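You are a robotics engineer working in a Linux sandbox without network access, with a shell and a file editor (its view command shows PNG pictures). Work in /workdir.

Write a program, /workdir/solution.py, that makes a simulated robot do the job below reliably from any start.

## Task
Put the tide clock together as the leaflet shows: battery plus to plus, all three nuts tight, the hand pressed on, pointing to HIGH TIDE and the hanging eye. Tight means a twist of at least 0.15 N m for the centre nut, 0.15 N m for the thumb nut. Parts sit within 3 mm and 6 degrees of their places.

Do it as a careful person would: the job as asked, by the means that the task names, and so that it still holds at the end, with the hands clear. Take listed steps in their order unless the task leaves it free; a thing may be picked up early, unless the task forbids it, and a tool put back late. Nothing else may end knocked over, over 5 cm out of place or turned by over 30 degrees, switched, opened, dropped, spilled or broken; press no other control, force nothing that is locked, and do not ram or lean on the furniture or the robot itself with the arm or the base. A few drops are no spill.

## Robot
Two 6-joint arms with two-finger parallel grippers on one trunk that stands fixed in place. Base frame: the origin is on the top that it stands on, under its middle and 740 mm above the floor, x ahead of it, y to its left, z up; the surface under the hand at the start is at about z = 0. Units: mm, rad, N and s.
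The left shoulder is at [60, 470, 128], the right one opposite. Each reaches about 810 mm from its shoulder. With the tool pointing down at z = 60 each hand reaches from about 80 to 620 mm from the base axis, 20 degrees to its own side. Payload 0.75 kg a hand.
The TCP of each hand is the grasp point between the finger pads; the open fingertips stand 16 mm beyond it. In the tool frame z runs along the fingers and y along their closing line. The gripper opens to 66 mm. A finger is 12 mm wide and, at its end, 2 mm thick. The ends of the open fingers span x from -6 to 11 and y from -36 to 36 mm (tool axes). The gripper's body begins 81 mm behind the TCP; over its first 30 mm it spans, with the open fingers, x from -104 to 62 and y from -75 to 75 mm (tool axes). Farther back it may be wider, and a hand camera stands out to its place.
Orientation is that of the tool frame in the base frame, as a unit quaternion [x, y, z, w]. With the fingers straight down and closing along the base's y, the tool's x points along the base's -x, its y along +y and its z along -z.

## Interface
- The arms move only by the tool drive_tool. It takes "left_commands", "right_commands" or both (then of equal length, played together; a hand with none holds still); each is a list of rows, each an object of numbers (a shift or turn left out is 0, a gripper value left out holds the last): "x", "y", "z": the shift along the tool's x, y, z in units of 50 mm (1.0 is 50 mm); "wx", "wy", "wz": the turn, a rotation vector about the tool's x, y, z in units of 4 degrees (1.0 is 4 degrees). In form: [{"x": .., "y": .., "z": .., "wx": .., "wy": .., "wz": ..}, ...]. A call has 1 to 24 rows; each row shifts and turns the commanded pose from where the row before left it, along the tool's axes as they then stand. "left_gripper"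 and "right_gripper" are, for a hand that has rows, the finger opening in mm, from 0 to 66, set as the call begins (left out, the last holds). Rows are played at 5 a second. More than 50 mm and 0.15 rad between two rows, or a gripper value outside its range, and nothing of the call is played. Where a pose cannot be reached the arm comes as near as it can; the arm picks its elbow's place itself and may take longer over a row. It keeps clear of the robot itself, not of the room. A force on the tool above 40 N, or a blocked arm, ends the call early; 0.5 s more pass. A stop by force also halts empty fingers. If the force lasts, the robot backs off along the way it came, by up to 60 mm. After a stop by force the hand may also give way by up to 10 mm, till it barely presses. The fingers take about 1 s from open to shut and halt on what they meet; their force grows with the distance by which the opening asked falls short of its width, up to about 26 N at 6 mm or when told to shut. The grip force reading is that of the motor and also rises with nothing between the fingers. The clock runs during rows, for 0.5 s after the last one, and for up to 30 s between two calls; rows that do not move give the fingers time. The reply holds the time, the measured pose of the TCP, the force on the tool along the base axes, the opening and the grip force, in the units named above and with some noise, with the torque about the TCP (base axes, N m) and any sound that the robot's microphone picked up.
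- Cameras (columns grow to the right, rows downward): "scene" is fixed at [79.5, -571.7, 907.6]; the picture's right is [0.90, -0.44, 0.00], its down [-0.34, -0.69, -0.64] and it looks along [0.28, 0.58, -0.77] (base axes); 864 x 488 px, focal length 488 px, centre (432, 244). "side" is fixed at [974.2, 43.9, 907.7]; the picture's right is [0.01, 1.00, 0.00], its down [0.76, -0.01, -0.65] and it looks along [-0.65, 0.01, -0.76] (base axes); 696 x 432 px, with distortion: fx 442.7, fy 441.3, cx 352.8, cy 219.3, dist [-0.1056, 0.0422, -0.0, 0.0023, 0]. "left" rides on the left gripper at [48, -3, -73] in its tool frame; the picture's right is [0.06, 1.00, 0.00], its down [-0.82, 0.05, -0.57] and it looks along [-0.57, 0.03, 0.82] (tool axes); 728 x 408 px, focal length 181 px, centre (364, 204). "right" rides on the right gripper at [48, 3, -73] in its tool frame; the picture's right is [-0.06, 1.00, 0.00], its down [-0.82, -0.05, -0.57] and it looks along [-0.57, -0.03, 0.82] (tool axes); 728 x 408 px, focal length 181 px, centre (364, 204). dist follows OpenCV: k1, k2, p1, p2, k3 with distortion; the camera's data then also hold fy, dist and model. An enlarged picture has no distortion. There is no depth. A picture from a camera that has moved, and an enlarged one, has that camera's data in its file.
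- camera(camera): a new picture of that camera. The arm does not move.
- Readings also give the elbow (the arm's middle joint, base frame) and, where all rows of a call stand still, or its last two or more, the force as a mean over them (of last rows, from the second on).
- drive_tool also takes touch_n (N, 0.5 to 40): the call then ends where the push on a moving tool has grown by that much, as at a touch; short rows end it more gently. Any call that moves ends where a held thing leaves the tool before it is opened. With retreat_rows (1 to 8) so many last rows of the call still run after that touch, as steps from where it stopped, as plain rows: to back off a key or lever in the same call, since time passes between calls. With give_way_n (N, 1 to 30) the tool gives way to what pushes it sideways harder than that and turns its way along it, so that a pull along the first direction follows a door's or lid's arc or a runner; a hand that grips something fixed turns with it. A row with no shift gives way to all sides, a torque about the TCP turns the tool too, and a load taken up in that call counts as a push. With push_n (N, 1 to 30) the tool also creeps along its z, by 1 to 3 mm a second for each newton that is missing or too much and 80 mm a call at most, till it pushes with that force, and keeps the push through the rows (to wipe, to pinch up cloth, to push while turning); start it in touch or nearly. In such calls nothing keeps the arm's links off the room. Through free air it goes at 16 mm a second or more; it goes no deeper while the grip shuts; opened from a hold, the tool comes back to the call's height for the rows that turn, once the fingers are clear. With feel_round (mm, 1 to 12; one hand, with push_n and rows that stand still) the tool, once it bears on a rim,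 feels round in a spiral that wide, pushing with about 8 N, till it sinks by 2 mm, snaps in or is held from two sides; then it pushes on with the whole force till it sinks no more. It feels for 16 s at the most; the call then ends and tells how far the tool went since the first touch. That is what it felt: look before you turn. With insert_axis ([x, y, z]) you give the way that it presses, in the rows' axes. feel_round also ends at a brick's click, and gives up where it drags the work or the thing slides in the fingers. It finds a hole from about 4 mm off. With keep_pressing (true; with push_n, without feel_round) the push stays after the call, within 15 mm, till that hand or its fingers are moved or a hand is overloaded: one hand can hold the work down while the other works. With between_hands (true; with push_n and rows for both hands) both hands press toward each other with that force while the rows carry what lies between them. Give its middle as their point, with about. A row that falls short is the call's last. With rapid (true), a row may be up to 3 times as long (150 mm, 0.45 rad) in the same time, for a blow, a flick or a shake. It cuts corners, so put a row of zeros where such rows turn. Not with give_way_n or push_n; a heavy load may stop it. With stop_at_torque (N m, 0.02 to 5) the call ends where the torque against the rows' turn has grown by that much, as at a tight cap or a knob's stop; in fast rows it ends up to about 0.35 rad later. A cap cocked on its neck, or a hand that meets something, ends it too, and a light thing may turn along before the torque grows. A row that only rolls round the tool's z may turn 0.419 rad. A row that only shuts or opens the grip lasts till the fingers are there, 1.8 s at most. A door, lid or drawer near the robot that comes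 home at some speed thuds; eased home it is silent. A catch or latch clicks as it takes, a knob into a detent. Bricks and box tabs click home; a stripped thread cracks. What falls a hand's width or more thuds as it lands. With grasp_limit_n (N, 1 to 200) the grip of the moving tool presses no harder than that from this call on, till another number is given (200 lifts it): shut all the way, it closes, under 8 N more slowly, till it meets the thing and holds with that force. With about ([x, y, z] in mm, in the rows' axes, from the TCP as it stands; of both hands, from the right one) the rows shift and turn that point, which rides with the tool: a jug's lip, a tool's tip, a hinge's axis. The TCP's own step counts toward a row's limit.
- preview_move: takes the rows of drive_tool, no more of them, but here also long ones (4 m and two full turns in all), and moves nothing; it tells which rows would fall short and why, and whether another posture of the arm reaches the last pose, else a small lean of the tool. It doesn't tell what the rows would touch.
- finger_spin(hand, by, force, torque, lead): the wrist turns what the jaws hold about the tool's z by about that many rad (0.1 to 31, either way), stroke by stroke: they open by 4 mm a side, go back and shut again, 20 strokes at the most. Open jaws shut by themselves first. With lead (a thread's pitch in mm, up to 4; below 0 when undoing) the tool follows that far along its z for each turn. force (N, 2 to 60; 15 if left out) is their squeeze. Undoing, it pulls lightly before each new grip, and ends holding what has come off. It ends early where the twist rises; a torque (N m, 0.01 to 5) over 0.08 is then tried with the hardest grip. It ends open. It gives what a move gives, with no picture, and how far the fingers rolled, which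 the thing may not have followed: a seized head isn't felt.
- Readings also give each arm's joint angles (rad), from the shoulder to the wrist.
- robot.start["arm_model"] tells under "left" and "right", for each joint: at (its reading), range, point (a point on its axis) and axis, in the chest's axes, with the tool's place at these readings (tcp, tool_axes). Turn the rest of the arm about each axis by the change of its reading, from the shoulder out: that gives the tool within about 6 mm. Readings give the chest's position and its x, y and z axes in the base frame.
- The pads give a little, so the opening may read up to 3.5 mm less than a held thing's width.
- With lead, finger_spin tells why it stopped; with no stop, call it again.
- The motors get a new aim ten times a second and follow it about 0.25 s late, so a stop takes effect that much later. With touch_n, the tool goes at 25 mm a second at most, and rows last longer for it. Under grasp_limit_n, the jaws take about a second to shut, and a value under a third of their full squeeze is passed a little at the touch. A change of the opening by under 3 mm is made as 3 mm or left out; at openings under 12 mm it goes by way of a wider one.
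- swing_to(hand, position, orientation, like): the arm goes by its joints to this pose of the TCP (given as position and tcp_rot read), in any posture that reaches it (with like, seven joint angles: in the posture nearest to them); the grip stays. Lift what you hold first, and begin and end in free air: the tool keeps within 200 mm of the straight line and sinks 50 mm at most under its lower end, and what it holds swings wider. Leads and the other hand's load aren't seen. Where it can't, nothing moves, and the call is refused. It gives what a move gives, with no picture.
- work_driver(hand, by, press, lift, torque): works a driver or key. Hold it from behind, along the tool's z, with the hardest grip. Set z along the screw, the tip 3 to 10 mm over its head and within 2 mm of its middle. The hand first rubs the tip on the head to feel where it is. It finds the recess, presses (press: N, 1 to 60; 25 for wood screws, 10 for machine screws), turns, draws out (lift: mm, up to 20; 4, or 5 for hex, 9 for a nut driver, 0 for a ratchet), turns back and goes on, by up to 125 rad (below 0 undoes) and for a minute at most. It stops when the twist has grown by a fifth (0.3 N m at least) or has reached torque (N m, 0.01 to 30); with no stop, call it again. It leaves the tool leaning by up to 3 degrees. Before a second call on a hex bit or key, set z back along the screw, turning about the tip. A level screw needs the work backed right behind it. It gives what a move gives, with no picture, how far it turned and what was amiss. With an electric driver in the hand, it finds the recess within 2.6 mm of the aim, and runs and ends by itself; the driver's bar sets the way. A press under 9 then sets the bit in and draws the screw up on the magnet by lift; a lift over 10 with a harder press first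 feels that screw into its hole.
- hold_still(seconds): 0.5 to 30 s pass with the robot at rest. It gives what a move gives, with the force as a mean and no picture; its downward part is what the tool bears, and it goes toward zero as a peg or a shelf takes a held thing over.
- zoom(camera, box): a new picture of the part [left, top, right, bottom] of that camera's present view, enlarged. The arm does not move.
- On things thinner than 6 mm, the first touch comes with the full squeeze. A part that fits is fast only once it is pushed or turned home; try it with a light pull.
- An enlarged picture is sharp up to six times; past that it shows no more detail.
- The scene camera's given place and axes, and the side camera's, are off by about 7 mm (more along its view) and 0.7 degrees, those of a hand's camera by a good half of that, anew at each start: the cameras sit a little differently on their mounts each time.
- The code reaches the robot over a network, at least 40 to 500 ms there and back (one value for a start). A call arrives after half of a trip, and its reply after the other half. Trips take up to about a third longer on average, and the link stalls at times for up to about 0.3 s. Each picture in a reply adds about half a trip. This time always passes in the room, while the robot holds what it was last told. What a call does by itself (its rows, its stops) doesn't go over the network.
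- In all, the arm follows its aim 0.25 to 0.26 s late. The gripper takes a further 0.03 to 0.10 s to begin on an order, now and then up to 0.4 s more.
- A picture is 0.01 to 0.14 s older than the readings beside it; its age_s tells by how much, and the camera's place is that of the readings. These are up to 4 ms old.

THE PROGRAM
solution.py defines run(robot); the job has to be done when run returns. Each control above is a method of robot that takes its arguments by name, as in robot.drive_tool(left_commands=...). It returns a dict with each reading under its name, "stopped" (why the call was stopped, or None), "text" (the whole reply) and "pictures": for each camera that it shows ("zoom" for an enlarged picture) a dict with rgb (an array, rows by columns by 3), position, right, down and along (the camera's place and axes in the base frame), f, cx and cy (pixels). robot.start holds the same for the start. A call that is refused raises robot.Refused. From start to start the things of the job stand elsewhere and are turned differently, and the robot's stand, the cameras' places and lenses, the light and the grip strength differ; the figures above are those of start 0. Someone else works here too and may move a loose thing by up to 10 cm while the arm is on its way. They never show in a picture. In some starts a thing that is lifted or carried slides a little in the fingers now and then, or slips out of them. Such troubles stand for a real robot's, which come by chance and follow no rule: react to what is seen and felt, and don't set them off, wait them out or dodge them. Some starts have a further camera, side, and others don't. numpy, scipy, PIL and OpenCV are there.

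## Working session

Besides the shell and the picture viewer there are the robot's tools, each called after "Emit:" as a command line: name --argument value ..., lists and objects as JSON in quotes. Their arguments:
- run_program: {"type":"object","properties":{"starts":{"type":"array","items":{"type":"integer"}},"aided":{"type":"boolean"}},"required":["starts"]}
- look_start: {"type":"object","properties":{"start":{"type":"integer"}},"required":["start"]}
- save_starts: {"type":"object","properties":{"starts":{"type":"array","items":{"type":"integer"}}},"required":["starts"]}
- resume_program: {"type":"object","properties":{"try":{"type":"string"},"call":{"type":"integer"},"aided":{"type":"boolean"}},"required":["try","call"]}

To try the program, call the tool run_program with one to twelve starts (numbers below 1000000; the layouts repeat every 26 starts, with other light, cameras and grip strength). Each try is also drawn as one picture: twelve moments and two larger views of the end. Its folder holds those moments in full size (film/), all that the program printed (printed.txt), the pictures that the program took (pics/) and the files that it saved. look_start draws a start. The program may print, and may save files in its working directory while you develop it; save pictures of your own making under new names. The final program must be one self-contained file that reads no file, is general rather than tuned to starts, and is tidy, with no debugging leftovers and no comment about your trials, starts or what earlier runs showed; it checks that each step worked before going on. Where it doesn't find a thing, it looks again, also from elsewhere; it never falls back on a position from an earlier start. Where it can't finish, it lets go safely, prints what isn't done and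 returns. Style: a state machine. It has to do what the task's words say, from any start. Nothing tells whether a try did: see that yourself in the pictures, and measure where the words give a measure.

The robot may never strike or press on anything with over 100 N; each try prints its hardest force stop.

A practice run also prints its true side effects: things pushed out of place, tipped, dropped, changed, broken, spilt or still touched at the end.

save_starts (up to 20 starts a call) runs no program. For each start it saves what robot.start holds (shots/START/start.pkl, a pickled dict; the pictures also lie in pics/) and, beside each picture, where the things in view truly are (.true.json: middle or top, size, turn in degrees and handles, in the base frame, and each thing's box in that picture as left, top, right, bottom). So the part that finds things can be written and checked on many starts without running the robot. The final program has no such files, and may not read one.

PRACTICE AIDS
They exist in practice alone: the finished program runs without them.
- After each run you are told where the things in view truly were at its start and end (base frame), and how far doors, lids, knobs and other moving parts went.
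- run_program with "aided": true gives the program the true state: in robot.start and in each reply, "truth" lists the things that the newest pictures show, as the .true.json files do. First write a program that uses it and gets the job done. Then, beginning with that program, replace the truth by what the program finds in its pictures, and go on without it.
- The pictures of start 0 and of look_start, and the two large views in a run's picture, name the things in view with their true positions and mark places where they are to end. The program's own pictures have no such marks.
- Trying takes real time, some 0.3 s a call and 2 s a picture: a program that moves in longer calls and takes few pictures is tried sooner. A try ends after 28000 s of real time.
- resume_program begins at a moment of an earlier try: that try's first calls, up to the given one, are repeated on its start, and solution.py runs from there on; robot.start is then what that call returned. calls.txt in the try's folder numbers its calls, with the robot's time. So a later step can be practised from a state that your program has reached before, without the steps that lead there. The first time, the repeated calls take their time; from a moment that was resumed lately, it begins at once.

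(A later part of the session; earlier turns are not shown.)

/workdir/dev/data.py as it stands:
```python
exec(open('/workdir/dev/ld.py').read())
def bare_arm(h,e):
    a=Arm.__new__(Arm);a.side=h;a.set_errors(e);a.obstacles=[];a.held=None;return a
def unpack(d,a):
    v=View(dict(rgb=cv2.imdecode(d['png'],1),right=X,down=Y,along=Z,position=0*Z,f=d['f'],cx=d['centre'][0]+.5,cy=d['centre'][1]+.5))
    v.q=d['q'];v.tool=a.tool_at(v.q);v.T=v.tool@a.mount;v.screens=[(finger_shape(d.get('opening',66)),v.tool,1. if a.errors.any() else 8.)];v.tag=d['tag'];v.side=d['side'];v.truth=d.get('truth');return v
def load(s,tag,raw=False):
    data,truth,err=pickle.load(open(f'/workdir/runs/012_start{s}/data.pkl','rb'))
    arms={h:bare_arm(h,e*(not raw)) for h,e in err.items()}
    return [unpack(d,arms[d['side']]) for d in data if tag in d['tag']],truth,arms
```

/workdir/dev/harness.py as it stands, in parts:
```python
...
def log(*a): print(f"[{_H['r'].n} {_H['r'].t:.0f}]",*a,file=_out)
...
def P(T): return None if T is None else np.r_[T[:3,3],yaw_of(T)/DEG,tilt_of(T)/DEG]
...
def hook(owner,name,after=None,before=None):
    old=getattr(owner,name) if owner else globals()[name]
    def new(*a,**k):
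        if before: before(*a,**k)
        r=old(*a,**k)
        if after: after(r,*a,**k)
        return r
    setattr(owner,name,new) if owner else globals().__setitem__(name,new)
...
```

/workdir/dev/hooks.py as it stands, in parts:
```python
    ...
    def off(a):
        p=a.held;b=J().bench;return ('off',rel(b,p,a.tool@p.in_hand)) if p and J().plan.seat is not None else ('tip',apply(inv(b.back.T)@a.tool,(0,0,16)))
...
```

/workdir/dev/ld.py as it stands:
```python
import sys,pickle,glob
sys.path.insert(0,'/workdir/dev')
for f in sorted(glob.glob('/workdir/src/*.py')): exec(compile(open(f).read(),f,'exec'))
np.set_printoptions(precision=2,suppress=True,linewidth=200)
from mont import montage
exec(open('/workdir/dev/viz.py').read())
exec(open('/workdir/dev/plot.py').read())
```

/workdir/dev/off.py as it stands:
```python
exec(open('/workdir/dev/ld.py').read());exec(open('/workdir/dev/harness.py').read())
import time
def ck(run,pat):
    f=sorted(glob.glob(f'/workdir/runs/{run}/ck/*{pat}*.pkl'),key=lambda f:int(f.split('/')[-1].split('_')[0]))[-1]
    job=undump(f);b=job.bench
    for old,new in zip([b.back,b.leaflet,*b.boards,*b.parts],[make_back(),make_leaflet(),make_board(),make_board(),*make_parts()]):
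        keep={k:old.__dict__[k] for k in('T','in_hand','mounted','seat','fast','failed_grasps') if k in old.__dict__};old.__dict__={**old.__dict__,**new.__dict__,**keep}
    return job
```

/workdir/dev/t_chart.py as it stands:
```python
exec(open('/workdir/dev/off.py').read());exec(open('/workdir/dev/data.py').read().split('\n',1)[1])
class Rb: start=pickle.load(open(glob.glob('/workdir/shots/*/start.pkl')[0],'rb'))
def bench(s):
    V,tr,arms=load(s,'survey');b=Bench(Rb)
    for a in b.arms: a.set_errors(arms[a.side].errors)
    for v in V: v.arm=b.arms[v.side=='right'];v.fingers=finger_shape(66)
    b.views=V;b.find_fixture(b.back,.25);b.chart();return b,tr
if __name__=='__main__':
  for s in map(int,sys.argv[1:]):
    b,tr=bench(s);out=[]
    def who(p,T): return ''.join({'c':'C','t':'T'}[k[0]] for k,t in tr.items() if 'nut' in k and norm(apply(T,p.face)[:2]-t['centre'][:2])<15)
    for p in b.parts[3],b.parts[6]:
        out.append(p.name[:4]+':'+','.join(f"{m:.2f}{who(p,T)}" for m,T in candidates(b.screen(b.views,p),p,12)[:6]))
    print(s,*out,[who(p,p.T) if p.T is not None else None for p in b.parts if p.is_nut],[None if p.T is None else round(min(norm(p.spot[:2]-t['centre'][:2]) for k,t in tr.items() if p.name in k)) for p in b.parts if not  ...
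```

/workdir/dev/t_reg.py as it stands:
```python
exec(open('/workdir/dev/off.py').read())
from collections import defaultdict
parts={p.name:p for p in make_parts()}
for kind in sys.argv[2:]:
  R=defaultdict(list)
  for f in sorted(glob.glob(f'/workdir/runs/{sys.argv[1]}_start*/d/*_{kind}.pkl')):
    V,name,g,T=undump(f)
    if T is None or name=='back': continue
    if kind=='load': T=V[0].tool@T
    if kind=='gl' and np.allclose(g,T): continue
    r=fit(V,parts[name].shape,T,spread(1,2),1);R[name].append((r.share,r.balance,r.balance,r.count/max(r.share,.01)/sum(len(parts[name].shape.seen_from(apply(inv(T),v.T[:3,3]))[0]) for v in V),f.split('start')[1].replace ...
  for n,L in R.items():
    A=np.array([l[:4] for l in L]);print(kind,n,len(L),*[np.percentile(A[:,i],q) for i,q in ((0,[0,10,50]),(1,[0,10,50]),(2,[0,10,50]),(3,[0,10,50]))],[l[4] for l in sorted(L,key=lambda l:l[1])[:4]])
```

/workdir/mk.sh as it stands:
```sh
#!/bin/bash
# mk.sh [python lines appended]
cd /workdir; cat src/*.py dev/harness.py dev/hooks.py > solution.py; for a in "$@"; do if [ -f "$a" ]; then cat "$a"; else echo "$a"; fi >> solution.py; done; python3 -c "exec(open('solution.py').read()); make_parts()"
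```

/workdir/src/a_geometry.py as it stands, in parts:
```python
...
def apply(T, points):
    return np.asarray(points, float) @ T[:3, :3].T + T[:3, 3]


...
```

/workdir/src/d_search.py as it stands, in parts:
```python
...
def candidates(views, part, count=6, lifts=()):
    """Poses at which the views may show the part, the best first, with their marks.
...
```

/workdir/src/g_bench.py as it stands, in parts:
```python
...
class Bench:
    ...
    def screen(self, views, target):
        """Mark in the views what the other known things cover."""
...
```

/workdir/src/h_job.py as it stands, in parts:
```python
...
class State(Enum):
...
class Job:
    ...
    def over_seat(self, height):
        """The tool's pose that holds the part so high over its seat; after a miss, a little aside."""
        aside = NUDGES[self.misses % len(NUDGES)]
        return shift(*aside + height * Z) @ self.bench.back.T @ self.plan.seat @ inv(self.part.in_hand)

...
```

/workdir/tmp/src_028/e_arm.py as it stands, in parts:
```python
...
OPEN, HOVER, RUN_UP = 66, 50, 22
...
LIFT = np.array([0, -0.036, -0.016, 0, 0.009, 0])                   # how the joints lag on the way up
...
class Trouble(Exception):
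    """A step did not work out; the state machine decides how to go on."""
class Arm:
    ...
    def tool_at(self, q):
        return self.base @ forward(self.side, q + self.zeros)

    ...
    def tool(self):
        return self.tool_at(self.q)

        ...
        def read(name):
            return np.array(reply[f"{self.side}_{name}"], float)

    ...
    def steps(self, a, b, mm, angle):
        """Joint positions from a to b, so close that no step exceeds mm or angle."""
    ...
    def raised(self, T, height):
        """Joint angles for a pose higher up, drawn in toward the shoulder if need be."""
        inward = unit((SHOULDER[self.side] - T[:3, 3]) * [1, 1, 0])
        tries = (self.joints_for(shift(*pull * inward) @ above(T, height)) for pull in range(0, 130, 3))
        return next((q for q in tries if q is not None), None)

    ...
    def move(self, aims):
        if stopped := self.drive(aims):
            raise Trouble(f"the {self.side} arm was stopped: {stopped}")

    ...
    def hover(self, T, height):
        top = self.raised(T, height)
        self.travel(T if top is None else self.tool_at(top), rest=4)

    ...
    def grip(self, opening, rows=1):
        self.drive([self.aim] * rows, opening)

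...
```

```bash
cd /workdir && sed -n 1,260p src/h_job.py
```

```text
# ---------------------------------------------------------------- planning

RIGHTING_LEANS = [(-33, 68), (-33, 47), (47, -33), (-20, 47), (0, 0), (20, 20), (-20, -20)]
PAD_MIDDLE = 3.4


class Plan:
    """Who takes a part and how, where it is to be put, and on which seat of the back, if on any."""

    def __init__(self, cost, arm=None, grasp=None, opening=None, place=None):
        self.cost, self.arm, self.grasp, self.opening, self.place = cost, arm, grasp, opening, place
        self.seat = None


def strain(arm, T, opening, part, headroom=HOVER):
    """How awkward a tool pose is: infinite where it is out of reach or collides."""
    q, top = arm.joints_for(T), arm.joints_for(above(T, headroom + 3))
    if q is None or top is None:
        return np.inf
    room = min(arm.clearance(above(T, height), opening, [part]) for height in (0, 25))
    if room < 0.3:
        return np.inf
    return (3 * ramp(q[2], 1.0, 0.4) + 2 * ramp(q[4], 0.5, 0.1) + abs(q[3]) + 0.1 * abs(q[5])
            + ramp(abs(q[5]), 2.4, 3) + 1.5 * ramp(room, 2.5, 0))


def best_plan(arms, grasps, part, T, places):
    """The easiest way to bring a part from pose T, or from the hand, to one of the places."""
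    best, known = Plan(np.inf), {}

    def strain_at(arm, tool, opening):
        key = (arm.side, *tool.round(2).ravel())
        if key not in known:
            known[key] = strain(arm, tool, opening, part, HOVER + part.entry)
        return known[key]

    for grasp, arm, gap in product(sorted(grasps, key=lambda grasp: grasp.cost), arms, (16, 9)):
        cost, opening = grasp.cost + (gap < 16), min(grasp.width + gap, OPEN)
        if cost < best.cost and T is not None:
            cost += strain(arm, T @ grasp.T, opening, part)
            cost += sum(2 * ramp(norm(between(failed, T @ grasp.T) / np.repeat([25, 0.4], 3)), 1, 0)
                        for failed in part.failed_grasps)
        if cost < best.cost:
            costs = [cost + strain_at(arm, place @ grasp.T, grasp.width + 8) for place in places]
            if min(costs) < best.cost:
                best = Plan(min(costs), arm, grasp, opening, places[np.argmin(costs)])
    return best


def mounting_plan(bench, part, T):
    """Nuts are turned by the wrist, so they have to be held square, and by the nearer arm."""
    places = [bench.back.T @ seat for seat in part.seats]
    arms = [bench.arm_for(places[0][:3, 3])] if part.is_nut else bench.arms
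    grasps = [grasp for grasp in part.grasps if grasp.width == part.width and not (part.is_nut and grasp.lean)]
    plan = best_plan(arms, grasps, part, T, places)
    plan.seat = inv(bench.back.T) @ plan.place if plan.arm else None
    return plan


def handy_spots(bench, part, start, count):
    """Free spots within easy reach of the arms that have to handle the part."""
    spots = bench.free_spots(part.extent + 14)
    ends = (start, apply(bench.back.T @ part.seats[0], part.face))
    shoulders = [SHOULDER[bench.arm_for(end).side] for end in ends]
    stretch = np.max([np.abs(norm((spots - shoulder)[:, :2], axis=1) - 350) for shoulder in shoulders], axis=0)
    rank = np.maximum(stretch, 90) + 0.05 * norm(spots - start, axis=1) + 60 * ramp(norm(spots, axis=1), 190, 90)
    for _ in range(min(count, len(spots))):
        spot = spots[rank.argmin()]
        rank[norm(spots - spot, axis=1) < 30] += 1000
        yield spot


def relay_plan(bench, arms, grasps, part):
    """A way to lay the part on a free spot from which it is easily mounted."""
    best = Plan(np.inf)
    for spot in handy_spots(bench, part, arms[0].tool[:3, 3] if part.T is None else part.spot, 8):
        places = [part.lying(spot, yaw) for yaw in angles(8)]
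        costs = np.array([mounting_plan(bench, part, T).cost for T in places[:1 if part.is_nut else 8]])
        if costs.min() < best.cost:
            easy = [T for T, cost in zip(places, np.resize(costs, 8)) if cost < costs.min() + 0.5]
            plan = best_plan(arms, grasps, part, part.T, easy)
            plan.cost += costs.min()
            best = min(best, plan, key=lambda plan: plan.cost)
    return best


def headway(tool, ground):
    """How much a tool has to be raised for its fingertips to clear the ground."""
    return max(ground + 1.5 - apply(tool, grid([-6, 9], [0], [16]))[:, 2].min(), 0)


def righting_plan(bench, part):
    """A fallen part is taken with the hand leaning one way, and put down with it leaning the other.

    Where there is no room for that, it is first brought into the open as it lies.
    """
    T = part.T @ spin(Z, np.arctan2(part.T[2, 1], part.T[2, 0]) * part.is_nut)
    spots, best = list(handy_spots(bench, part, part.spot, 3)), Plan(np.inf)
    for (before, after), (point, axis, width), way in product(np.radians(RIGHTING_LEANS), part.holds, (1, -1)):
        x, y, slope = way * T[:3, :3] @ axis
        tool = pointing_down(apply(T, point), np.arctan2(x, -y), before) @ shift(-PAD_MIDDLE, 0, -14)
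        grasp = Grasp(inv(part.T) @ above(tool, headway(tool, max(part.lowest(T), 0))), width)
        turned = pose(pointing_down(0 * Z, 0, after) @ inv(grasp.T))
        grasp.cost = 10 * tilt_of(turned) + abs(slope) * width / 2
        fits = finger_shape(width + 2).distance(apply(inv(grasp.T), part.shape.points)).min() > 0
        if fits and abs(slope) < 0.3 and grasp.cost < best.cost and tilt_of(turned) < tilt_of(T) + 0.1:
            lift = headway(part.lying(0 * Z, 0, turned) @ grasp.T, 0)
            places = [part.lying(spot + lift * Z, yaw, turned) for spot in spots for yaw in angles(8)]
            best = min(best, best_plan(bench.arms, [grasp], part, part.T, places), key=lambda plan: plan.cost)
    return best


# ------------------------------------------------------- the state machine

NUT_OPENING, PUSH = 38, 31
EIGHTH, WRIST_END = np.pi / 4, 2.96
STROKE, NUT_AXLE = 7 * EIGHTH, shift(PAD_MIDDLE) @ DOWN
TIGHT, FIRM = 0.28, 0.19            # N m over a free nut's drag: the aim, and enough if the jaws yield
TWIST_RATE = 0.8                    # N m per rad, once a nut is on its seat
DIAL_LEAD = 0.8 * DEG               # tightening drags the dial back by about this much
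NUDGES = [0 * Z, 0 * Z, *ring(0.9, 0, count=4)[[0, 2, 1, 3]]]


class State(Enum):
    SURVEY = auto()
    CALIBRATE = auto()
    LOCATE_BACK = auto()
    CHOOSE = auto()
    LOCATE = auto()
    CHECK = auto()
    PLAN_PICK = auto()
    PICK = auto()
    LAY_DOWN = auto()
    CARRY = auto()
    ALIGN = auto()
    INSERT = auto()
    PRESS = auto()
    TURN_DIAL = auto()
    SCREW = auto()
    TIGHTEN = auto()
    LOOSEN = auto()
    RECOVER = auto()
    FINISH = auto()
    END = auto()


PATIENCE = {State.SURVEY: 3, State.PICK: 16, State.RECOVER: 14, State.PRESS: 5, State.TIGHTEN: 8}


class Job:
    """Each state is a method that does one step, checks it, and names the next state."""

    def __init__(self, robot):
        self.bench, self.state, self.visits = Bench(robot), State.SURVEY, Counter()
        self.part = self.plan = self.arm = self.origin = None
        self.misses, self.wound, self.drags, self.heights = 0, -STROKE / 2, [0.04], []
        self.dial_in_doubt = False

    def step(self):
        self.visits[self.state, self.part] += 1
        if self.visits[self.state, self.part] > PATIENCE.get(self.state, 45):
            self.state = State.FINISH
        try:
            self.state = getattr(self, self.state.name.lower())()
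        except Exception as trouble:
            print(f"{self.state.name}: {trouble}")
            self.state = State.RECOVER

    # ---- finding out what is to be done

    def survey(self):
        bench = self.bench
        bench.leaflet.T = bench.back.T = None
        for arm in bench.arms:
            arm.set_errors(0 * ERROR_SIZES)
        bench.survey()
        bench.find_fixture(bench.leaflet, 0.5)
        bench.find_fixture(bench.back, 0.25)
        return State.CALIBRATE

    def calibrate(self):
        bench = self.bench
        bench.leaflet.T = bench.leaflet.T @ shift(-40)
        for arm, freedom in zip(bench.arms, (30, 0.001)):
            bench.calibrate(arm, freedom)
        bench.chart()
        return State.CHOOSE

    def locate_back(self):
        self.bench.locate(self.bench.back)
        return State.CARRY if self.arm and self.arm.held else State.CHOOSE

    def choose(self):
        self.part = next((part for part in self.bench.parts if not part.mounted), None)
        return State.LOCATE if self.part else State.FINISH

    def locate(self):
        self.bench.locate(self.part)
        return State.CHECK

    def check(self):
        """Judge by where the part is what it needs next."""
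        bench, part = self.bench, self.part
        aside, height, tilt, yaw = bench.offset(part, part.T)
        seated = aside < 3.5 and abs(height) < 2.2 and tilt < (9 if part.is_nut else 5) * DEG
        if part.is_nut and aside < 6 and abs(height) < part.thread + 2.5 and not (part.fast and seated):
            return State.SCREW
        if part.crown and aside < 2.5 and -2 < height < 8 and abs(yaw) < 4 * DEG and (height > 1.5 or not part.fast):
            return State.PRESS
        if part is bench.dial and seated and bench.centre_nut.fast and abs(yaw) > 4 * DEG:
            return State.LOOSEN
        if part is bench.dial and seated and not bench.centre_nut.fast and abs(yaw - DIAL_LEAD) > 2.2 * DEG:
            return State.TURN_DIAL
        if seated and (part.is_nut or abs(yaw) < 5.5 * DEG):
            bench.set_mounted(part, True)
            return State.CHOOSE
        if part.seat is None:
            return State.PLAN_PICK
        part.seat = None        # it ought to be in place: a second look, before it is taken again
        return State.LOCATE_BACK

    def plan_pick(self):
        bench, part = self.bench, self.part
        if part.fallen(part.T):
            self.plan = righting_plan(bench, part)
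        else:
            direct = mounting_plan(bench, part, part.T)
            relay = relay_plan(bench, bench.arms, part.grasps, part) if direct.cost > 3 else Plan(np.inf)
            self.plan = direct if direct.cost < relay.cost + 2 else relay
        if self.plan.arm is None:
            raise Trouble(f"neither hand can get at the {part.name}")
        self.arm = self.plan.arm
        return State.PICK

    # ---- moving a part

    def pick(self):
        bench, part, arm, plan = self.bench, self.part, self.arm, self.plan
        arm.hover(part.T @ plan.grasp.T, HOVER)
        if not bench.glance(arm, part, spread(1.5, 0.5), (-3, 3)):
            return State.LOCATE
        part.failed_grasps.append(part.T @ plan.grasp.T)
        arm.grip(plan.opening)
        arm.lower(part.T @ plan.grasp.T, (1.2, 1.2))
        arm.grip(0, rows=3)
        if abs(arm.opening - plan.grasp.width + 1) > 2.2:
            raise Trouble(f"the fingers missed the {part.name}")
        self.origin, self.misses = part.T, 0
        part.in_hand, part.T, part.fast, arm.held = inv(arm.tool) @ part.T, None, False, part
        arm.rise(HOVER + 10, rest=3)
        part.failed_grasps.pop()
        if plan.seat is None:
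            return State.LAY_DOWN
        bench.watch_load(arm)
        return State.CARRY

    def lay_down(self):
        goal = self.plan.place @ self.plan.grasp.T
```

```bash
cd /workdir && sed -n 261,500p src/h_job.py
```

```text
        self.arm.hover(goal, HOVER + 10)
        with suppress(Trouble):
            self.arm.lower(above(goal, 10), (4, 3))
        self.arm.set_down()
        return State.LOCATE

    def start_over(self):
        """Lay the held part down, so as to take it anew."""
        planned = self.plan.grasp
        self.plan = relay_plan(self.bench, [self.arm], [Grasp(inv(self.part.in_hand), planned.width)], self.part)
        if self.plan.arm is None:
            self.plan = Plan(0, self.arm, planned, place=self.origin)
        return State.LAY_DOWN

    def over_seat(self, height):
        """The tool's pose that holds the part so high over its seat; after a miss, a little aside."""
        aside = NUDGES[self.misses % len(NUDGES)]
        return shift(*aside + height * Z) @ self.bench.back.T @ self.plan.seat @ inv(self.part.in_hand)

    def carry(self):
        bench, part, arm, plan = self.bench, self.part, self.arm, self.plan
        if part.is_nut:
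            if tilt_of(DOWN @ part.in_hand) > 6 * DEG:
                return self.start_over()
            tool = arm.with_wrist_at(self.over_seat(0), -STROKE / 2, part.in_hand[:3, 3])
            plan.seat = upright(plan.seat[:3, 3], yaw_of(inv(bench.back.T) @ tool @ part.in_hand))
        arm.hover(self.over_seat(part.entry), HOVER)
        bench.watch_load(arm)
        return State.ALIGN if bench.back_stands(arm) else State.LOCATE_BACK

    def align(self):
        """Bring the part to just over the place where it enters, and see that it is in line."""
        bench, part, arm = self.bench, self.part, self.arm
        for _ in range(3):
            arm.lower(self.over_seat(part.entry + 3.5), (0.6, 2), apply(part.in_hand, part.guides))
            bench.watch_load(arm)
            if not bench.back_stands(arm):
                raise Trouble("the back has moved")
            goal = self.over_seat(part.entry + 3.5)
            aside, _ = arm.miss(goal, apply(part.in_hand, part.guides))
            if aside < 1 and abs(yaw_of(goal @ inv(arm.tool))) < 1.5 * DEG:
                break
        return State.INSERT

    def insert(self):
        bench, part, arm = self.bench, self.part, self.arm
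        part.seat = self.plan.seat
        arm.sink(self.over_seat(part.thread))
        if not arm.heard_snap:
            bench.watch_load(arm)
            _, height, _, yaw = bench.offset(part, arm.tool @ part.in_hand)
            if height > part.perch or part.crown and abs(yaw) > 3 * DEG:
                return self.try_again()
        if part.is_nut:
            return self.start_thread()
        if part.crown:
            arm.bear(PUSH)
            part.fast = arm.heard_snap
        arm.let_go()
        return State.LOCATE_BACK

    def try_again(self):
        self.misses += 1
        self.arm.rise(HOVER)
        if self.misses % len(NUDGES) == 0:
            return self.start_over()
        return State.CARRY if self.part.crown else State.LOCATE_BACK

    # ---- finishing a part in its place

    def touch(self, point, opening, ahead):
        """Set the fingertips down about a point. Returns the arm that did."""
        arm = self.bench.arm_for(point)
        T = arm.with_wrist_at(pointing_down(point) @ shift(-ahead, 0, -16), 0, ahead * X)
        arm.hover(T, HOVER + 15)
        arm.grip(opening)
        arm.lower(above(T, 5), (1, 2))
        arm.sink(T)
        return arm

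    def press(self):
        """Push a part home with the shut fingertips."""
        part = self.part
        arm = self.touch(part.T[:3, 3] + part.crown * Z, 0, PAD_MIDDLE)
        arm.bear(PUSH)
        part.fast = True
        arm.withdraw()
        return State.LOCATE_BACK

    def turn_dial(self):
        """Turn the loose dial with both fingertips on its face."""
        dial = self.part
        yaw = self.bench.offset(dial, dial.T)[3] - DIAL_LEAD
        arm = self.touch(dial.spot, OPEN, 0)
        arm.roll(np.clip(yaw + 0.01 * np.sign(yaw), -2.5, 2.5), step=0.05)
        arm.withdraw()
        dial.T = dial.T @ spin(Z, -yaw)
        return State.LOCATE_BACK

    # ---- nuts

    def start_thread(self):
        nut, arm = self.part, self.arm
        with suppress(Trouble):
            arm.twist(STROKE, nut.in_hand)
            arm.bear(6)
            self.bench.watch_load(arm)
        if self.bench.offset(nut, arm.tool @ nut.in_hand)[1] > nut.thread + 1.5:
            return self.try_again()
        self.drags, self.heights, self.dial_in_doubt = [0.04], [], nut is self.bench.centre_nut
        self.note_flats()
        arm.let_go()
        return State.SCREW

    def note_flats(self):
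        """Work out how far the wrist can wind back so that the fingers meet the nut's flats."""
        on_corners = self.arm.opening > 0.96 * self.part.width
        self.wound = (self.arm.aim[5] + on_corners * EIGHTH / 2 + WRIST_END) % EIGHTH - WRIST_END

    def wind_back(self):
        self.note_flats()
        self.arm.roll(self.wound - self.arm.aim[5], NUT_OPENING)

    def nut_grip(self, ahead):
        """The tool's pose round the nut, with the wrist wound back."""
        T = pointing_down(self.part.T[:3, 3] + 5 * Z) @ shift(-ahead, 0, -16)
        return self.arm.with_wrist_at(T, self.wound, ahead * X)

    def sight_nut(self):
        """Look at the nut from over it. Returns its height above its seat."""
        bench, nut, arm = self.bench, self.part, self.arm
        if norm(arm.tool[:3, 3] - nut.spot) > 30:
            arm.hover(self.nut_grip(0), HOVER)
            arm.grip(NUT_OPENING)
        if not bench.glance(arm, nut, spread(2, 0.3), (-4, 0, 4)):
            raise Trouble(f"the {nut.name} isn't on its thread")
        return bench.offset(nut, nut.T)[1]

    def bear_on_nut(self):
        """Grip the nut and lean on it, so that the back doesn't turn along."""
        self.arm.lower(self.nut_grip(PAD_MIDDLE), (0.9, 1))
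        self.arm.grip(0)
        self.arm.bear(12)
        self.part.fast = False

    def leave_nut(self):
        """The centre nut may have dragged the dial round, so that is checked again."""
        self.heights, self.dial_in_doubt = [], False
        if self.part is self.bench.centre_nut:
            self.bench.set_mounted(self.bench.dial, False)
        self.arm.withdraw()
        return State.LOCATE_BACK

    def screw(self):
        """One stroke of the wrist, for as long as the nut is off its seat and goes down."""
        arm, heights = self.arm, self.heights
        heights.append(self.sight_nut())
        eighths = int(8 * (heights[-1] - 0.7) / self.part.pitch)
        if eighths < 1 or len(heights) > 2 and heights[-3] - heights[-1] < 0.5:
            return self.leave_nut() if self.dial_in_doubt else State.TIGHTEN
        if np.any(arm.miss(self.nut_grip(0)) > (1.8, 2)):
            arm.lower(self.nut_grip(0), (0.9, 1.2))
        arm.roll(EIGHTH * min(eighths, (WRIST_END - arm.aim[5]) // EIGHTH), 0)
        self.drags.append(arm.torque[2])
        self.wind_back()
        return State.SCREW

    def tighten(self):
        """Twist in short steps till the torque is reached."""
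        nut, arm = self.part, self.arm
        self.bear_on_nut()
        floor = (self.bench.back.T @ nut.seats[0])[2, 3] + 1.2
        twists, flats = [0.0], arm.opening
        while not nut.fast and arm.aim[5] < 2.6 and apply(arm.tool, 16 * Z)[2] > floor:
            arm.twist(np.clip((TIGHT + 0.03 - twists[-1]) / TWIST_RATE, 0.08, 0.06 * len(twists) + 0.1), NUT_AXLE)
            twist = arm.torque[2] - np.median(self.drags)
            if twist > FIRM:
                arm.drive([arm.aim] * 3)
                twist = (twist + arm.torque[2] - np.median(self.drags)) / 2
            twists.append(twist)
            flats, firm = min(flats, arm.opening), sum(twist > FIRM for twist in twists)
            nut.fast = twist > TIGHT or firm > (0 if arm.opening > flats + 0.4 else 3)
            if sum(twist > TIGHT / 2 for twist in twists) > 6:
                break
        self.note_flats()
        return self.leave_nut()

    def loosen(self):
        """Undo the centre nut a little, so that the dial can be turned."""
        self.part, self.wound = self.bench.centre_nut, self.wound % EIGHTH
        self.sight_nut()
        self.bear_on_nut()
        self.arm.twist(-3 * EIGHTH, NUT_AXLE)
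        self.note_flats()
        return self.leave_nut()

    # ---- when something went wrong, and the end

    def recover(self):
        bench, part, arm = self.bench, self.part, self.arm
        if part is None:
            return State.SURVEY
        if arm and arm.held and arm.opening > max(self.plan.grasp.width - 5, 1):
            self.misses += 1
            arm.rise(np.clip(150 - arm.tool[2, 3], 10, HOVER))
            return State.LOCATE_BACK if self.plan.seat is not None and self.misses % 3 else self.start_over()
        if arm and arm.held:
            part.T, arm.held = part.lying(apply(arm.tool @ part.in_hand, part.face) * [1, 1, 0], 0), None
        for arm in bench.arms:
            arm.withdraw()
        return State.LOCATE_BACK

    def finish(self):
        for arm in self.bench.arms:
            for action in (arm.set_down, arm.withdraw, arm.park):
                with suppress(Exception):
                    action()
        undone = [part.name for part in self.bench.parts if not part.mounted]
        print(f"Not done: {', '.join(undone)}." if undone else "The tide clock is put together.")
        return State.END


def run(robot):
    job = Job(robot)
    while job.state is not State.END:
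        job.step()
```

```bash
cd /workdir && (time python3 dev/t_chart.py 26 27 28 29 30 31 > tmp/c1.txt 2>&1 &  time python3 dev/t_chart.py 32 33 34 35 36 37 > tmp/c2.txt 2>&1; wait); cat tmp/c1.txt tmp/c2.txt
```

```text
26 cent:0.90C,0.43,0.36,0.31,0.27,0.25 thum:0.93T,0.90C,0.90T,0.54,0.32,0.31 ['C', 'T', 'T'] [2, 1, 0, 13, 1]
27 cent:0.92C,0.28,0.25,0.22,0.20,0.19 thum:0.99T,0.98T,0.49,0.31,0.30,0.29 ['C', 'T', 'T'] [1, 1, 1, 11, 1]
28 cent:0.92C,0.24,0.22,0.22,0.21,0.18 thum:0.95T,0.83T,0.54,0.35,0.34,0.31 ['C', 'T', 'T'] [2, 1, 1, 13, 1]
29 cent:0.90,0.26,0.25,0.25,0.24,0.23 thum:0.91T,0.86T,0.35,0.34,0.34,0.33 ['', 'T', 'T'] [1, 3, 1, 13, 3]
30 cent:0.61C,0.21,0.20,0.20,0.20 thum:0.96T,0.96T,0.56,0.32,0.25,0.25 ['C', 'T', 'T'] [2, 0, 0, 13, 1]
31 cent:0.68C,0.45,0.28,0.21 thum:0.96T,0.92T,0.56,0.43,0.36,0.34 ['C', 'T', 'T'] [2, 1, 2, 10, 33]
32 cent:0.92C,0.25,0.25,0.23,0.19,0.17 thum:0.93T,0.90T,0.43,0.33,0.32,0.31 ['C', 'T', 'T'] [1, 1, 1, 13, 1]
33 cent:0.90C,0.39,0.29,0.28,0.27 thum:0.99T,0.64,0.47T,0.37,0.29,0.28 ['C', 'T', 'T'] [2, 3, 2, 13, 2]
34 cent:0.95C,0.40T,0.37,0.33,0.28,0.27 thum:0.91T,0.90T,0.59,0.32,0.25 ['C', 'T', 'T'] [3, 1, 0, 13, 2]
35 cent:0.97C,0.31,0.30,0.30,0.28,0.27 thum:0.99T,0.99T,0.70C,0.46,0.31,0.28 ['C', 'T', 'T'] [2, 64, 1, 13, 2]
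36 cent:0.96C,0.64T,0.22,0.22,0.21,0.20 thum:0.99T,0.90C,0.87T,0.58,0.33,0.28 ['C', 'T', 'T'] [1, 4, 2, 12, 2]
37 cent:0.93C,0.47,0.33,0.27,0.26,0.26 thum:0.98T,0.92T,0.49,0.35,0.30,0.26 ['C', 'T', 'T'] [2, 1, 1, 12, 1]
real	2m21.191s
user	2m18.830s
sys	0m0.840s

real	2m21.436s
user	2m18.888s
sys	0m1.002s
```

```bash
cd /workdir && python3 dev/t_reg.py 027 insp; cat dev/data.py dev/off.py dev/t_insp.py dev/s_flow.py dev/audit.py lg.sh; ls runs | sed 's/_start.*//' | sort | uniq -c | tail -8; df -h /workdir | tail -1
```

```text
insp battery 20 [0.61 0.65 0.8 ] [1. 1. 1.] [1. 1. 1.] [0.62 0.66 0.85] ['53:116', '53:78', '55:111', '55:78']
insp movement 24 [0.58 0.59 0.73] [1. 1. 1.] [1. 1. 1.] [0.81 0.86 1.  ] ['53:120', '53:156', '55:115', '55:147']
insp dial 49 [0.75 0.93 0.95] [1. 1. 1.] [1. 1. 1.] [0.57 0.68 0.69] ['53:160', '53:195', '53:295', '53:345']
insp centre nut 45 [0.56 0.67 0.83] [1. 1. 1.] [1. 1. 1.] [0.73 0.75 0.81] ['53:201', '53:225', '53:299', '53:349']
insp hand 21 [0.75 0.77 0.82] [1. 1. 1.] [1. 1. 1.] [0.83 0.88 1.  ] ['53:385', '53:422', '55:371', '55:406']
insp rim 20 [0.8  0.87 0.93] [1. 1. 1.] [1. 1. 1.] [0.64 0.64 0.82] ['53:427', '53:464', '55:411', '55:455']
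insp thumb nut 84 [0.53 0.61 0.79] [0.84 1.   1.  ] [0.84 1.   1.  ] [0.72 0.72 1.  ] ['62:802', '59:639', '53:469', '53:492']
exec(open('/workdir/dev/ld.py').read())
def bare_arm(h,e):
    a=Arm.__new__(Arm);a.side=h;a.set_errors(e);a.obstacles=[];a.held=None;return a
def unpack(d,a):
    v=View(dict(rgb=cv2.imdecode(d['png'],1),right=X,down=Y,along=Z,position=0*Z,f=d['f'],cx=d['centre'][0]+.5,cy=d['centre'][1]+.5))
    v.q=d['q'];v.tool=a.tool_at(v.q);v.T=v.tool@a.mount;v.screens=[(finger_shape(d.get('opening',66)),v.tool,1. if a.errors.any() else 8.)];v.tag=d['tag'];v.side=d['side'];v.truth=d.get('truth');return v
def load(s,tag,raw=False):
    data,truth,err=pickle.load(open(f'/workdir/runs/012_start{s}/data.pkl','rb'))
    arms={h:bare_arm(h,e*(not raw)) for h,e in err.items()}
    return [unpack(d,arms[d['side']]) for d in data if tag in d['tag']],truth,arms
exec(open('/workdir/dev/ld.py').read());exec(open('/workdir/dev/harness.py').read())
import time
def ck(run,pat):
    f=sorted(glob.glob(f'/workdir/runs/{run}/ck/*{pat}*.pkl'),key=lambda f:int(f.split('/')[-1].split('_')[0]))[-1]
    job=undump(f);b=job.bench
    for old,new in zip([b.back,b.leaflet,*b.boards,*b.parts],[make_back(),make_leaflet(),make_board(),make_board(),*make_parts()]):
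        keep={k:old.__dict__[k] for k in('T','in_hand','mounted','seat','fast','failed_grasps') if k in old.__dict__};old.__dict__={**old.__dict__,**new.__dict__,**keep}
    return job
exec(open('/workdir/dev/off.py').read())
parts={p.name:p for p in make_parts()};ims=[]
for a in sys.argv[2:]:
    s,n=a.split(':');V,name,g,T=undump(min(glob.glob(f'/workdir/runs/{sys.argv[1]}_start{s}/d/*_insp.pkl'),key=lambda f:abs(int(f.split('/')[-1].split('_')[0])+1-int(n))));p=parts[name];t=time.time()
    m,U=close_fit(V,p,g);f=fit(V,p.shape,U,spread(.1,.1),.5);print(a,name,P(U),round(m,2),round(f.share,2),round(f.balance,2),'was',P(T),f'{time.time()-t:.1f}s')
    ims.append(np.hstack([_overlay(v,[(p.shape,U)])[:,140:590] for v in V]))
cv2.imwrite('/workdir/tmp/m.png',np.vstack([cv2.resize(i,(900,408)) for i in ims]))
import sys,re,glob
AB=dict(PICK='P',LAY_DOWN='D',CARRY='c',ALIGN='a',INSERT='I',PRESS='!',TURN_DIAL='T',SCREW='s',TIGHTEN='G',LOOSEN='L',RECOVER='R')
for run in sorted(glob.glob(f'/workdir/runs/{sys.argv[1]}*')):
    out='';part=None
    for l in open(run+'/out.txt'):
        m=re.search(r'===== (\w+) (\w*)',l)
        if m and m[1] in ('LOCATE',) and m[2]!=part and not(part=='centrenut' and m[2]=='dial'): part=m[2];out+=' |'+part[:3]+' '
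        if m: out+=AB.get(m[1],'')
        m=re.search(r'\] plan .* (\S+) (left|right) lean (\S+)',l)
        if m: out+=f"({m[2][0]}{m[3] if m[3]!='0' else ''}{' '+m[1][:3] if float(m[1])>.7 else ''})"
        if re.search(r'inspect .* None',l): out+='?'
        if 'BUG' in l: out+='<BUG>'
    print(run.split('start')[-1],re.sub(r'(.)\1{3,}',lambda m:m[1]+str(len(m[0])),out)[:330],l.split()[1])
def _audit(job):
    b=job.bench;log('AUDIT truth',[truth(n) for n in('battery','movement','dial','nut','hand','rim','back')])
    for nut in [p for p in b.parts if p.is_nut and p.mounted][::-1]:
        try:
            job.part=nut;job.arm,job.wound=_H['w',id(nut)];a=job.arm;nut.T=b.back.T@nut.seat
            ws=[job.wound%EIGHTH+k*EIGHTH for k in range(-2,3)];c=[]
            for w in ws:
                job.wound=w;c.append(abs(wrap(yaw_of(inv(b.back.T)@job.nut_grip(0)@DOWN),np.pi)))
            job.wound=ws[int(np.argmin(c))] if nut is b.centre_nut else ws[2]
            a.hover(job.nut_grip(0),HOVER+10);a.grip(34);job.bear_on_nut();M=[]
            for i in range(7): a.twist(-0.08,NUT_AXLE);M.append((float(a.torque[2]),a.opening))
            log('AUDIT',nut.name,M);print('audit',nut.name,[m[0] for m in M]);a.withdraw();nut.T=None
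        except Exception as e: log('AUDIT fail',_tb.format_exc());a.withdraw();nut.T=None
def EXPERIMENT(job):
    b=job.bench
    if int(_H['r'].start['left_position'][0]*10)%2: b.parts[6:]=b.parts[:5:-1];log('SWAPPED');print('swapped')
    hook(Job,'note_flats',lambda r,j:_H.__setitem__(('w',id(j.part)),(j.arm,j.wound)))
    hook(Job,'finish',None,_audit)
STOP=lambda job:_H['r'].t>2500
#!/bin/bash
# lg.sh run pattern [from [to]]
grep -E "$2" /workdir/runs/$1/out.txt | sed 's/  */ /g; s/\[ /[/g; s/ \]/]/g' | awk -F'[][ ]' -v a=${3:-0} -v b=${4:-99999} '$2+0>=a && $2+0<=b || $1!=""' | cut -c1-${W:-220}
      4 021
      1 022
      1 023
      4 024
      2 025
     12 026
     12 027
     12 028
/dev/vda        252G   17G   65G  21% /
```

```bash
cd /workdir && cat > tmp/q.py <<'E'
exec(open('/workdir/dev/off.py').read());exec(open('/workdir/dev/data.py').read().split('\n',1)[1])
for s,n in ((29,'centre'),(31,'rim'),(35,'movement')):
    V,tr,arms=load(s,'survey')
    print(s,[(k,t['centre']) for k,t in tr.items() if n in k])
    for f in glob.glob(f'/workdir/shots/{s-26}/pics/*scene*.true.json')+glob.glob(f'/workdir/shots/{s}/pics/*scene*.true.json'):
        import json;d=json.load(open(f));d=d if isinstance(d,list) else list(d.values())[0]
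        print('  ',f,[(t['name'],t.get('centre')) for t in d if n in t['name']])
E
python3 tmp/q.py
```

```text
29 [('centre nut', [253.0, 41.0, 6.0])]
  File "/workdir/tmp/q.py", line 7, in <module>
    print('  ',f,[(t['name'],t.get('centre')) for t in d if n in t['name']])
                                                       ^
TypeError: 'float' object is not iterable
```

```bash
cd /workdir && cat > tmp/q.py <<'E'
import sys
exec(open('/workdir/dev/t_chart.py').read().split("if __name__")[0])
for s,n in ((29,3),(31,5),(35,1)):
    b,tr=bench(s);p=b.parts[n]
    print(s,[(k,t['centre']) for k,t in tr.items() if p.name in k],p.spot,[(round(m,2),apply(T,p.face).round()) for m,T in candidates(b.screen(b.views,p),p)[:3]])
    print('   ',[[t['centre'] for t in (v.truth or []) if p.name in t['name']] for v in b.views])
E
python3 tmp/q.py
```

```text
29 [('centre nut', [253.0, 41.0, 6.0])] [315.84   9.81  14.55] [(np.float64(0.9), array([316.,  10.,  15.])), (np.float64(0.26), array([277., 730.,  17.])), (np.float64(0.25), array([275., 349.,  16.]))]
    [[], [], [], [], [], [], [], [], []]
31 [('porthole rim', [354.0, -139.0, 27.0])] [ 381.53 -119.98   46.36] [(np.float64(0.79), array([ 382., -120.,   46.])), (np.float64(0.22), array([ 364., -104.,   44.]))]
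    [[], [], [], [], [], [], [], [], []]
35 [('clock movement', [377.0, 558.0, 25.0]), ('movement board', [305.0, 346.0, 10.0])] [332.66 511.26  23.15] [(np.float64(0.77), array([333., 511.,  23.])), (np.float64(0.2), array([ 228., -215.,   25.])), (np.float64(0.12), array([223., 304.,  25.]))]
    [[], [], [], [], [], [], [], [], []]
```

```bash
cd /workdir && cat > dev/drops2.py <<'E'
def EXPERIMENT(job):
    rng=np.random.default_rng(int(abs(_H['r'].start['left_position'][0])*10)+1);P_={'battery':.3,'movement':.15,'dial':.1,'rim':.15,'hand':.4}
    todo={id(p):rng.choice(['rise','rise','mid','mid','align'] if p.is_nut else ['rise','mid']) for p in job.bench.parts if rng.random()<P_.get(p.name,.3)}
    def drop(j):
        k=todo.pop(id(j.part));a=j.arm;w=a.opening;log('INJECT',j.part.name,k,P(a.tool@j.part.in_hand));a.grip(w+6);a.grip(0);raise Trouble(f'injected drop {j.part.name} {k}')
    def at_carry(j):
        k=todo.get(id(j.part));a=j.arm
        if k=='rise': a.hover(a.tool,-rng.uniform(0,35));drop(j)
        if k=='mid':
            route=a.route(a.tool_at(a.raised(j.over_seat(j.part.entry),HOVER)));path=[q+LIFT for x,y in zip([a.q,*route],route) for q in a.steps(x,y,42,.13)]
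            a.move(a.steps(a.aim,path[0],42,.13)+path[1:max(2,int(len(path)*rng.uniform(.2,.8)))]);drop(j)
    def at_align(j):
        if todo.get(id(j.part))=='align': j.arm.hover(j.over_seat(j.part.entry),rng.uniform(8,25));drop(j)
    hook(Job,'carry',None,at_carry);hook(Job,'align',None,at_align)
STOP=lambda job:_H['r'].t>3000 or job.visits[State.RECOVER,job.part]>5
E
./mk.sh dev/drops2.py; cp -r src tmp/src_029
```

```text
(no output)
```

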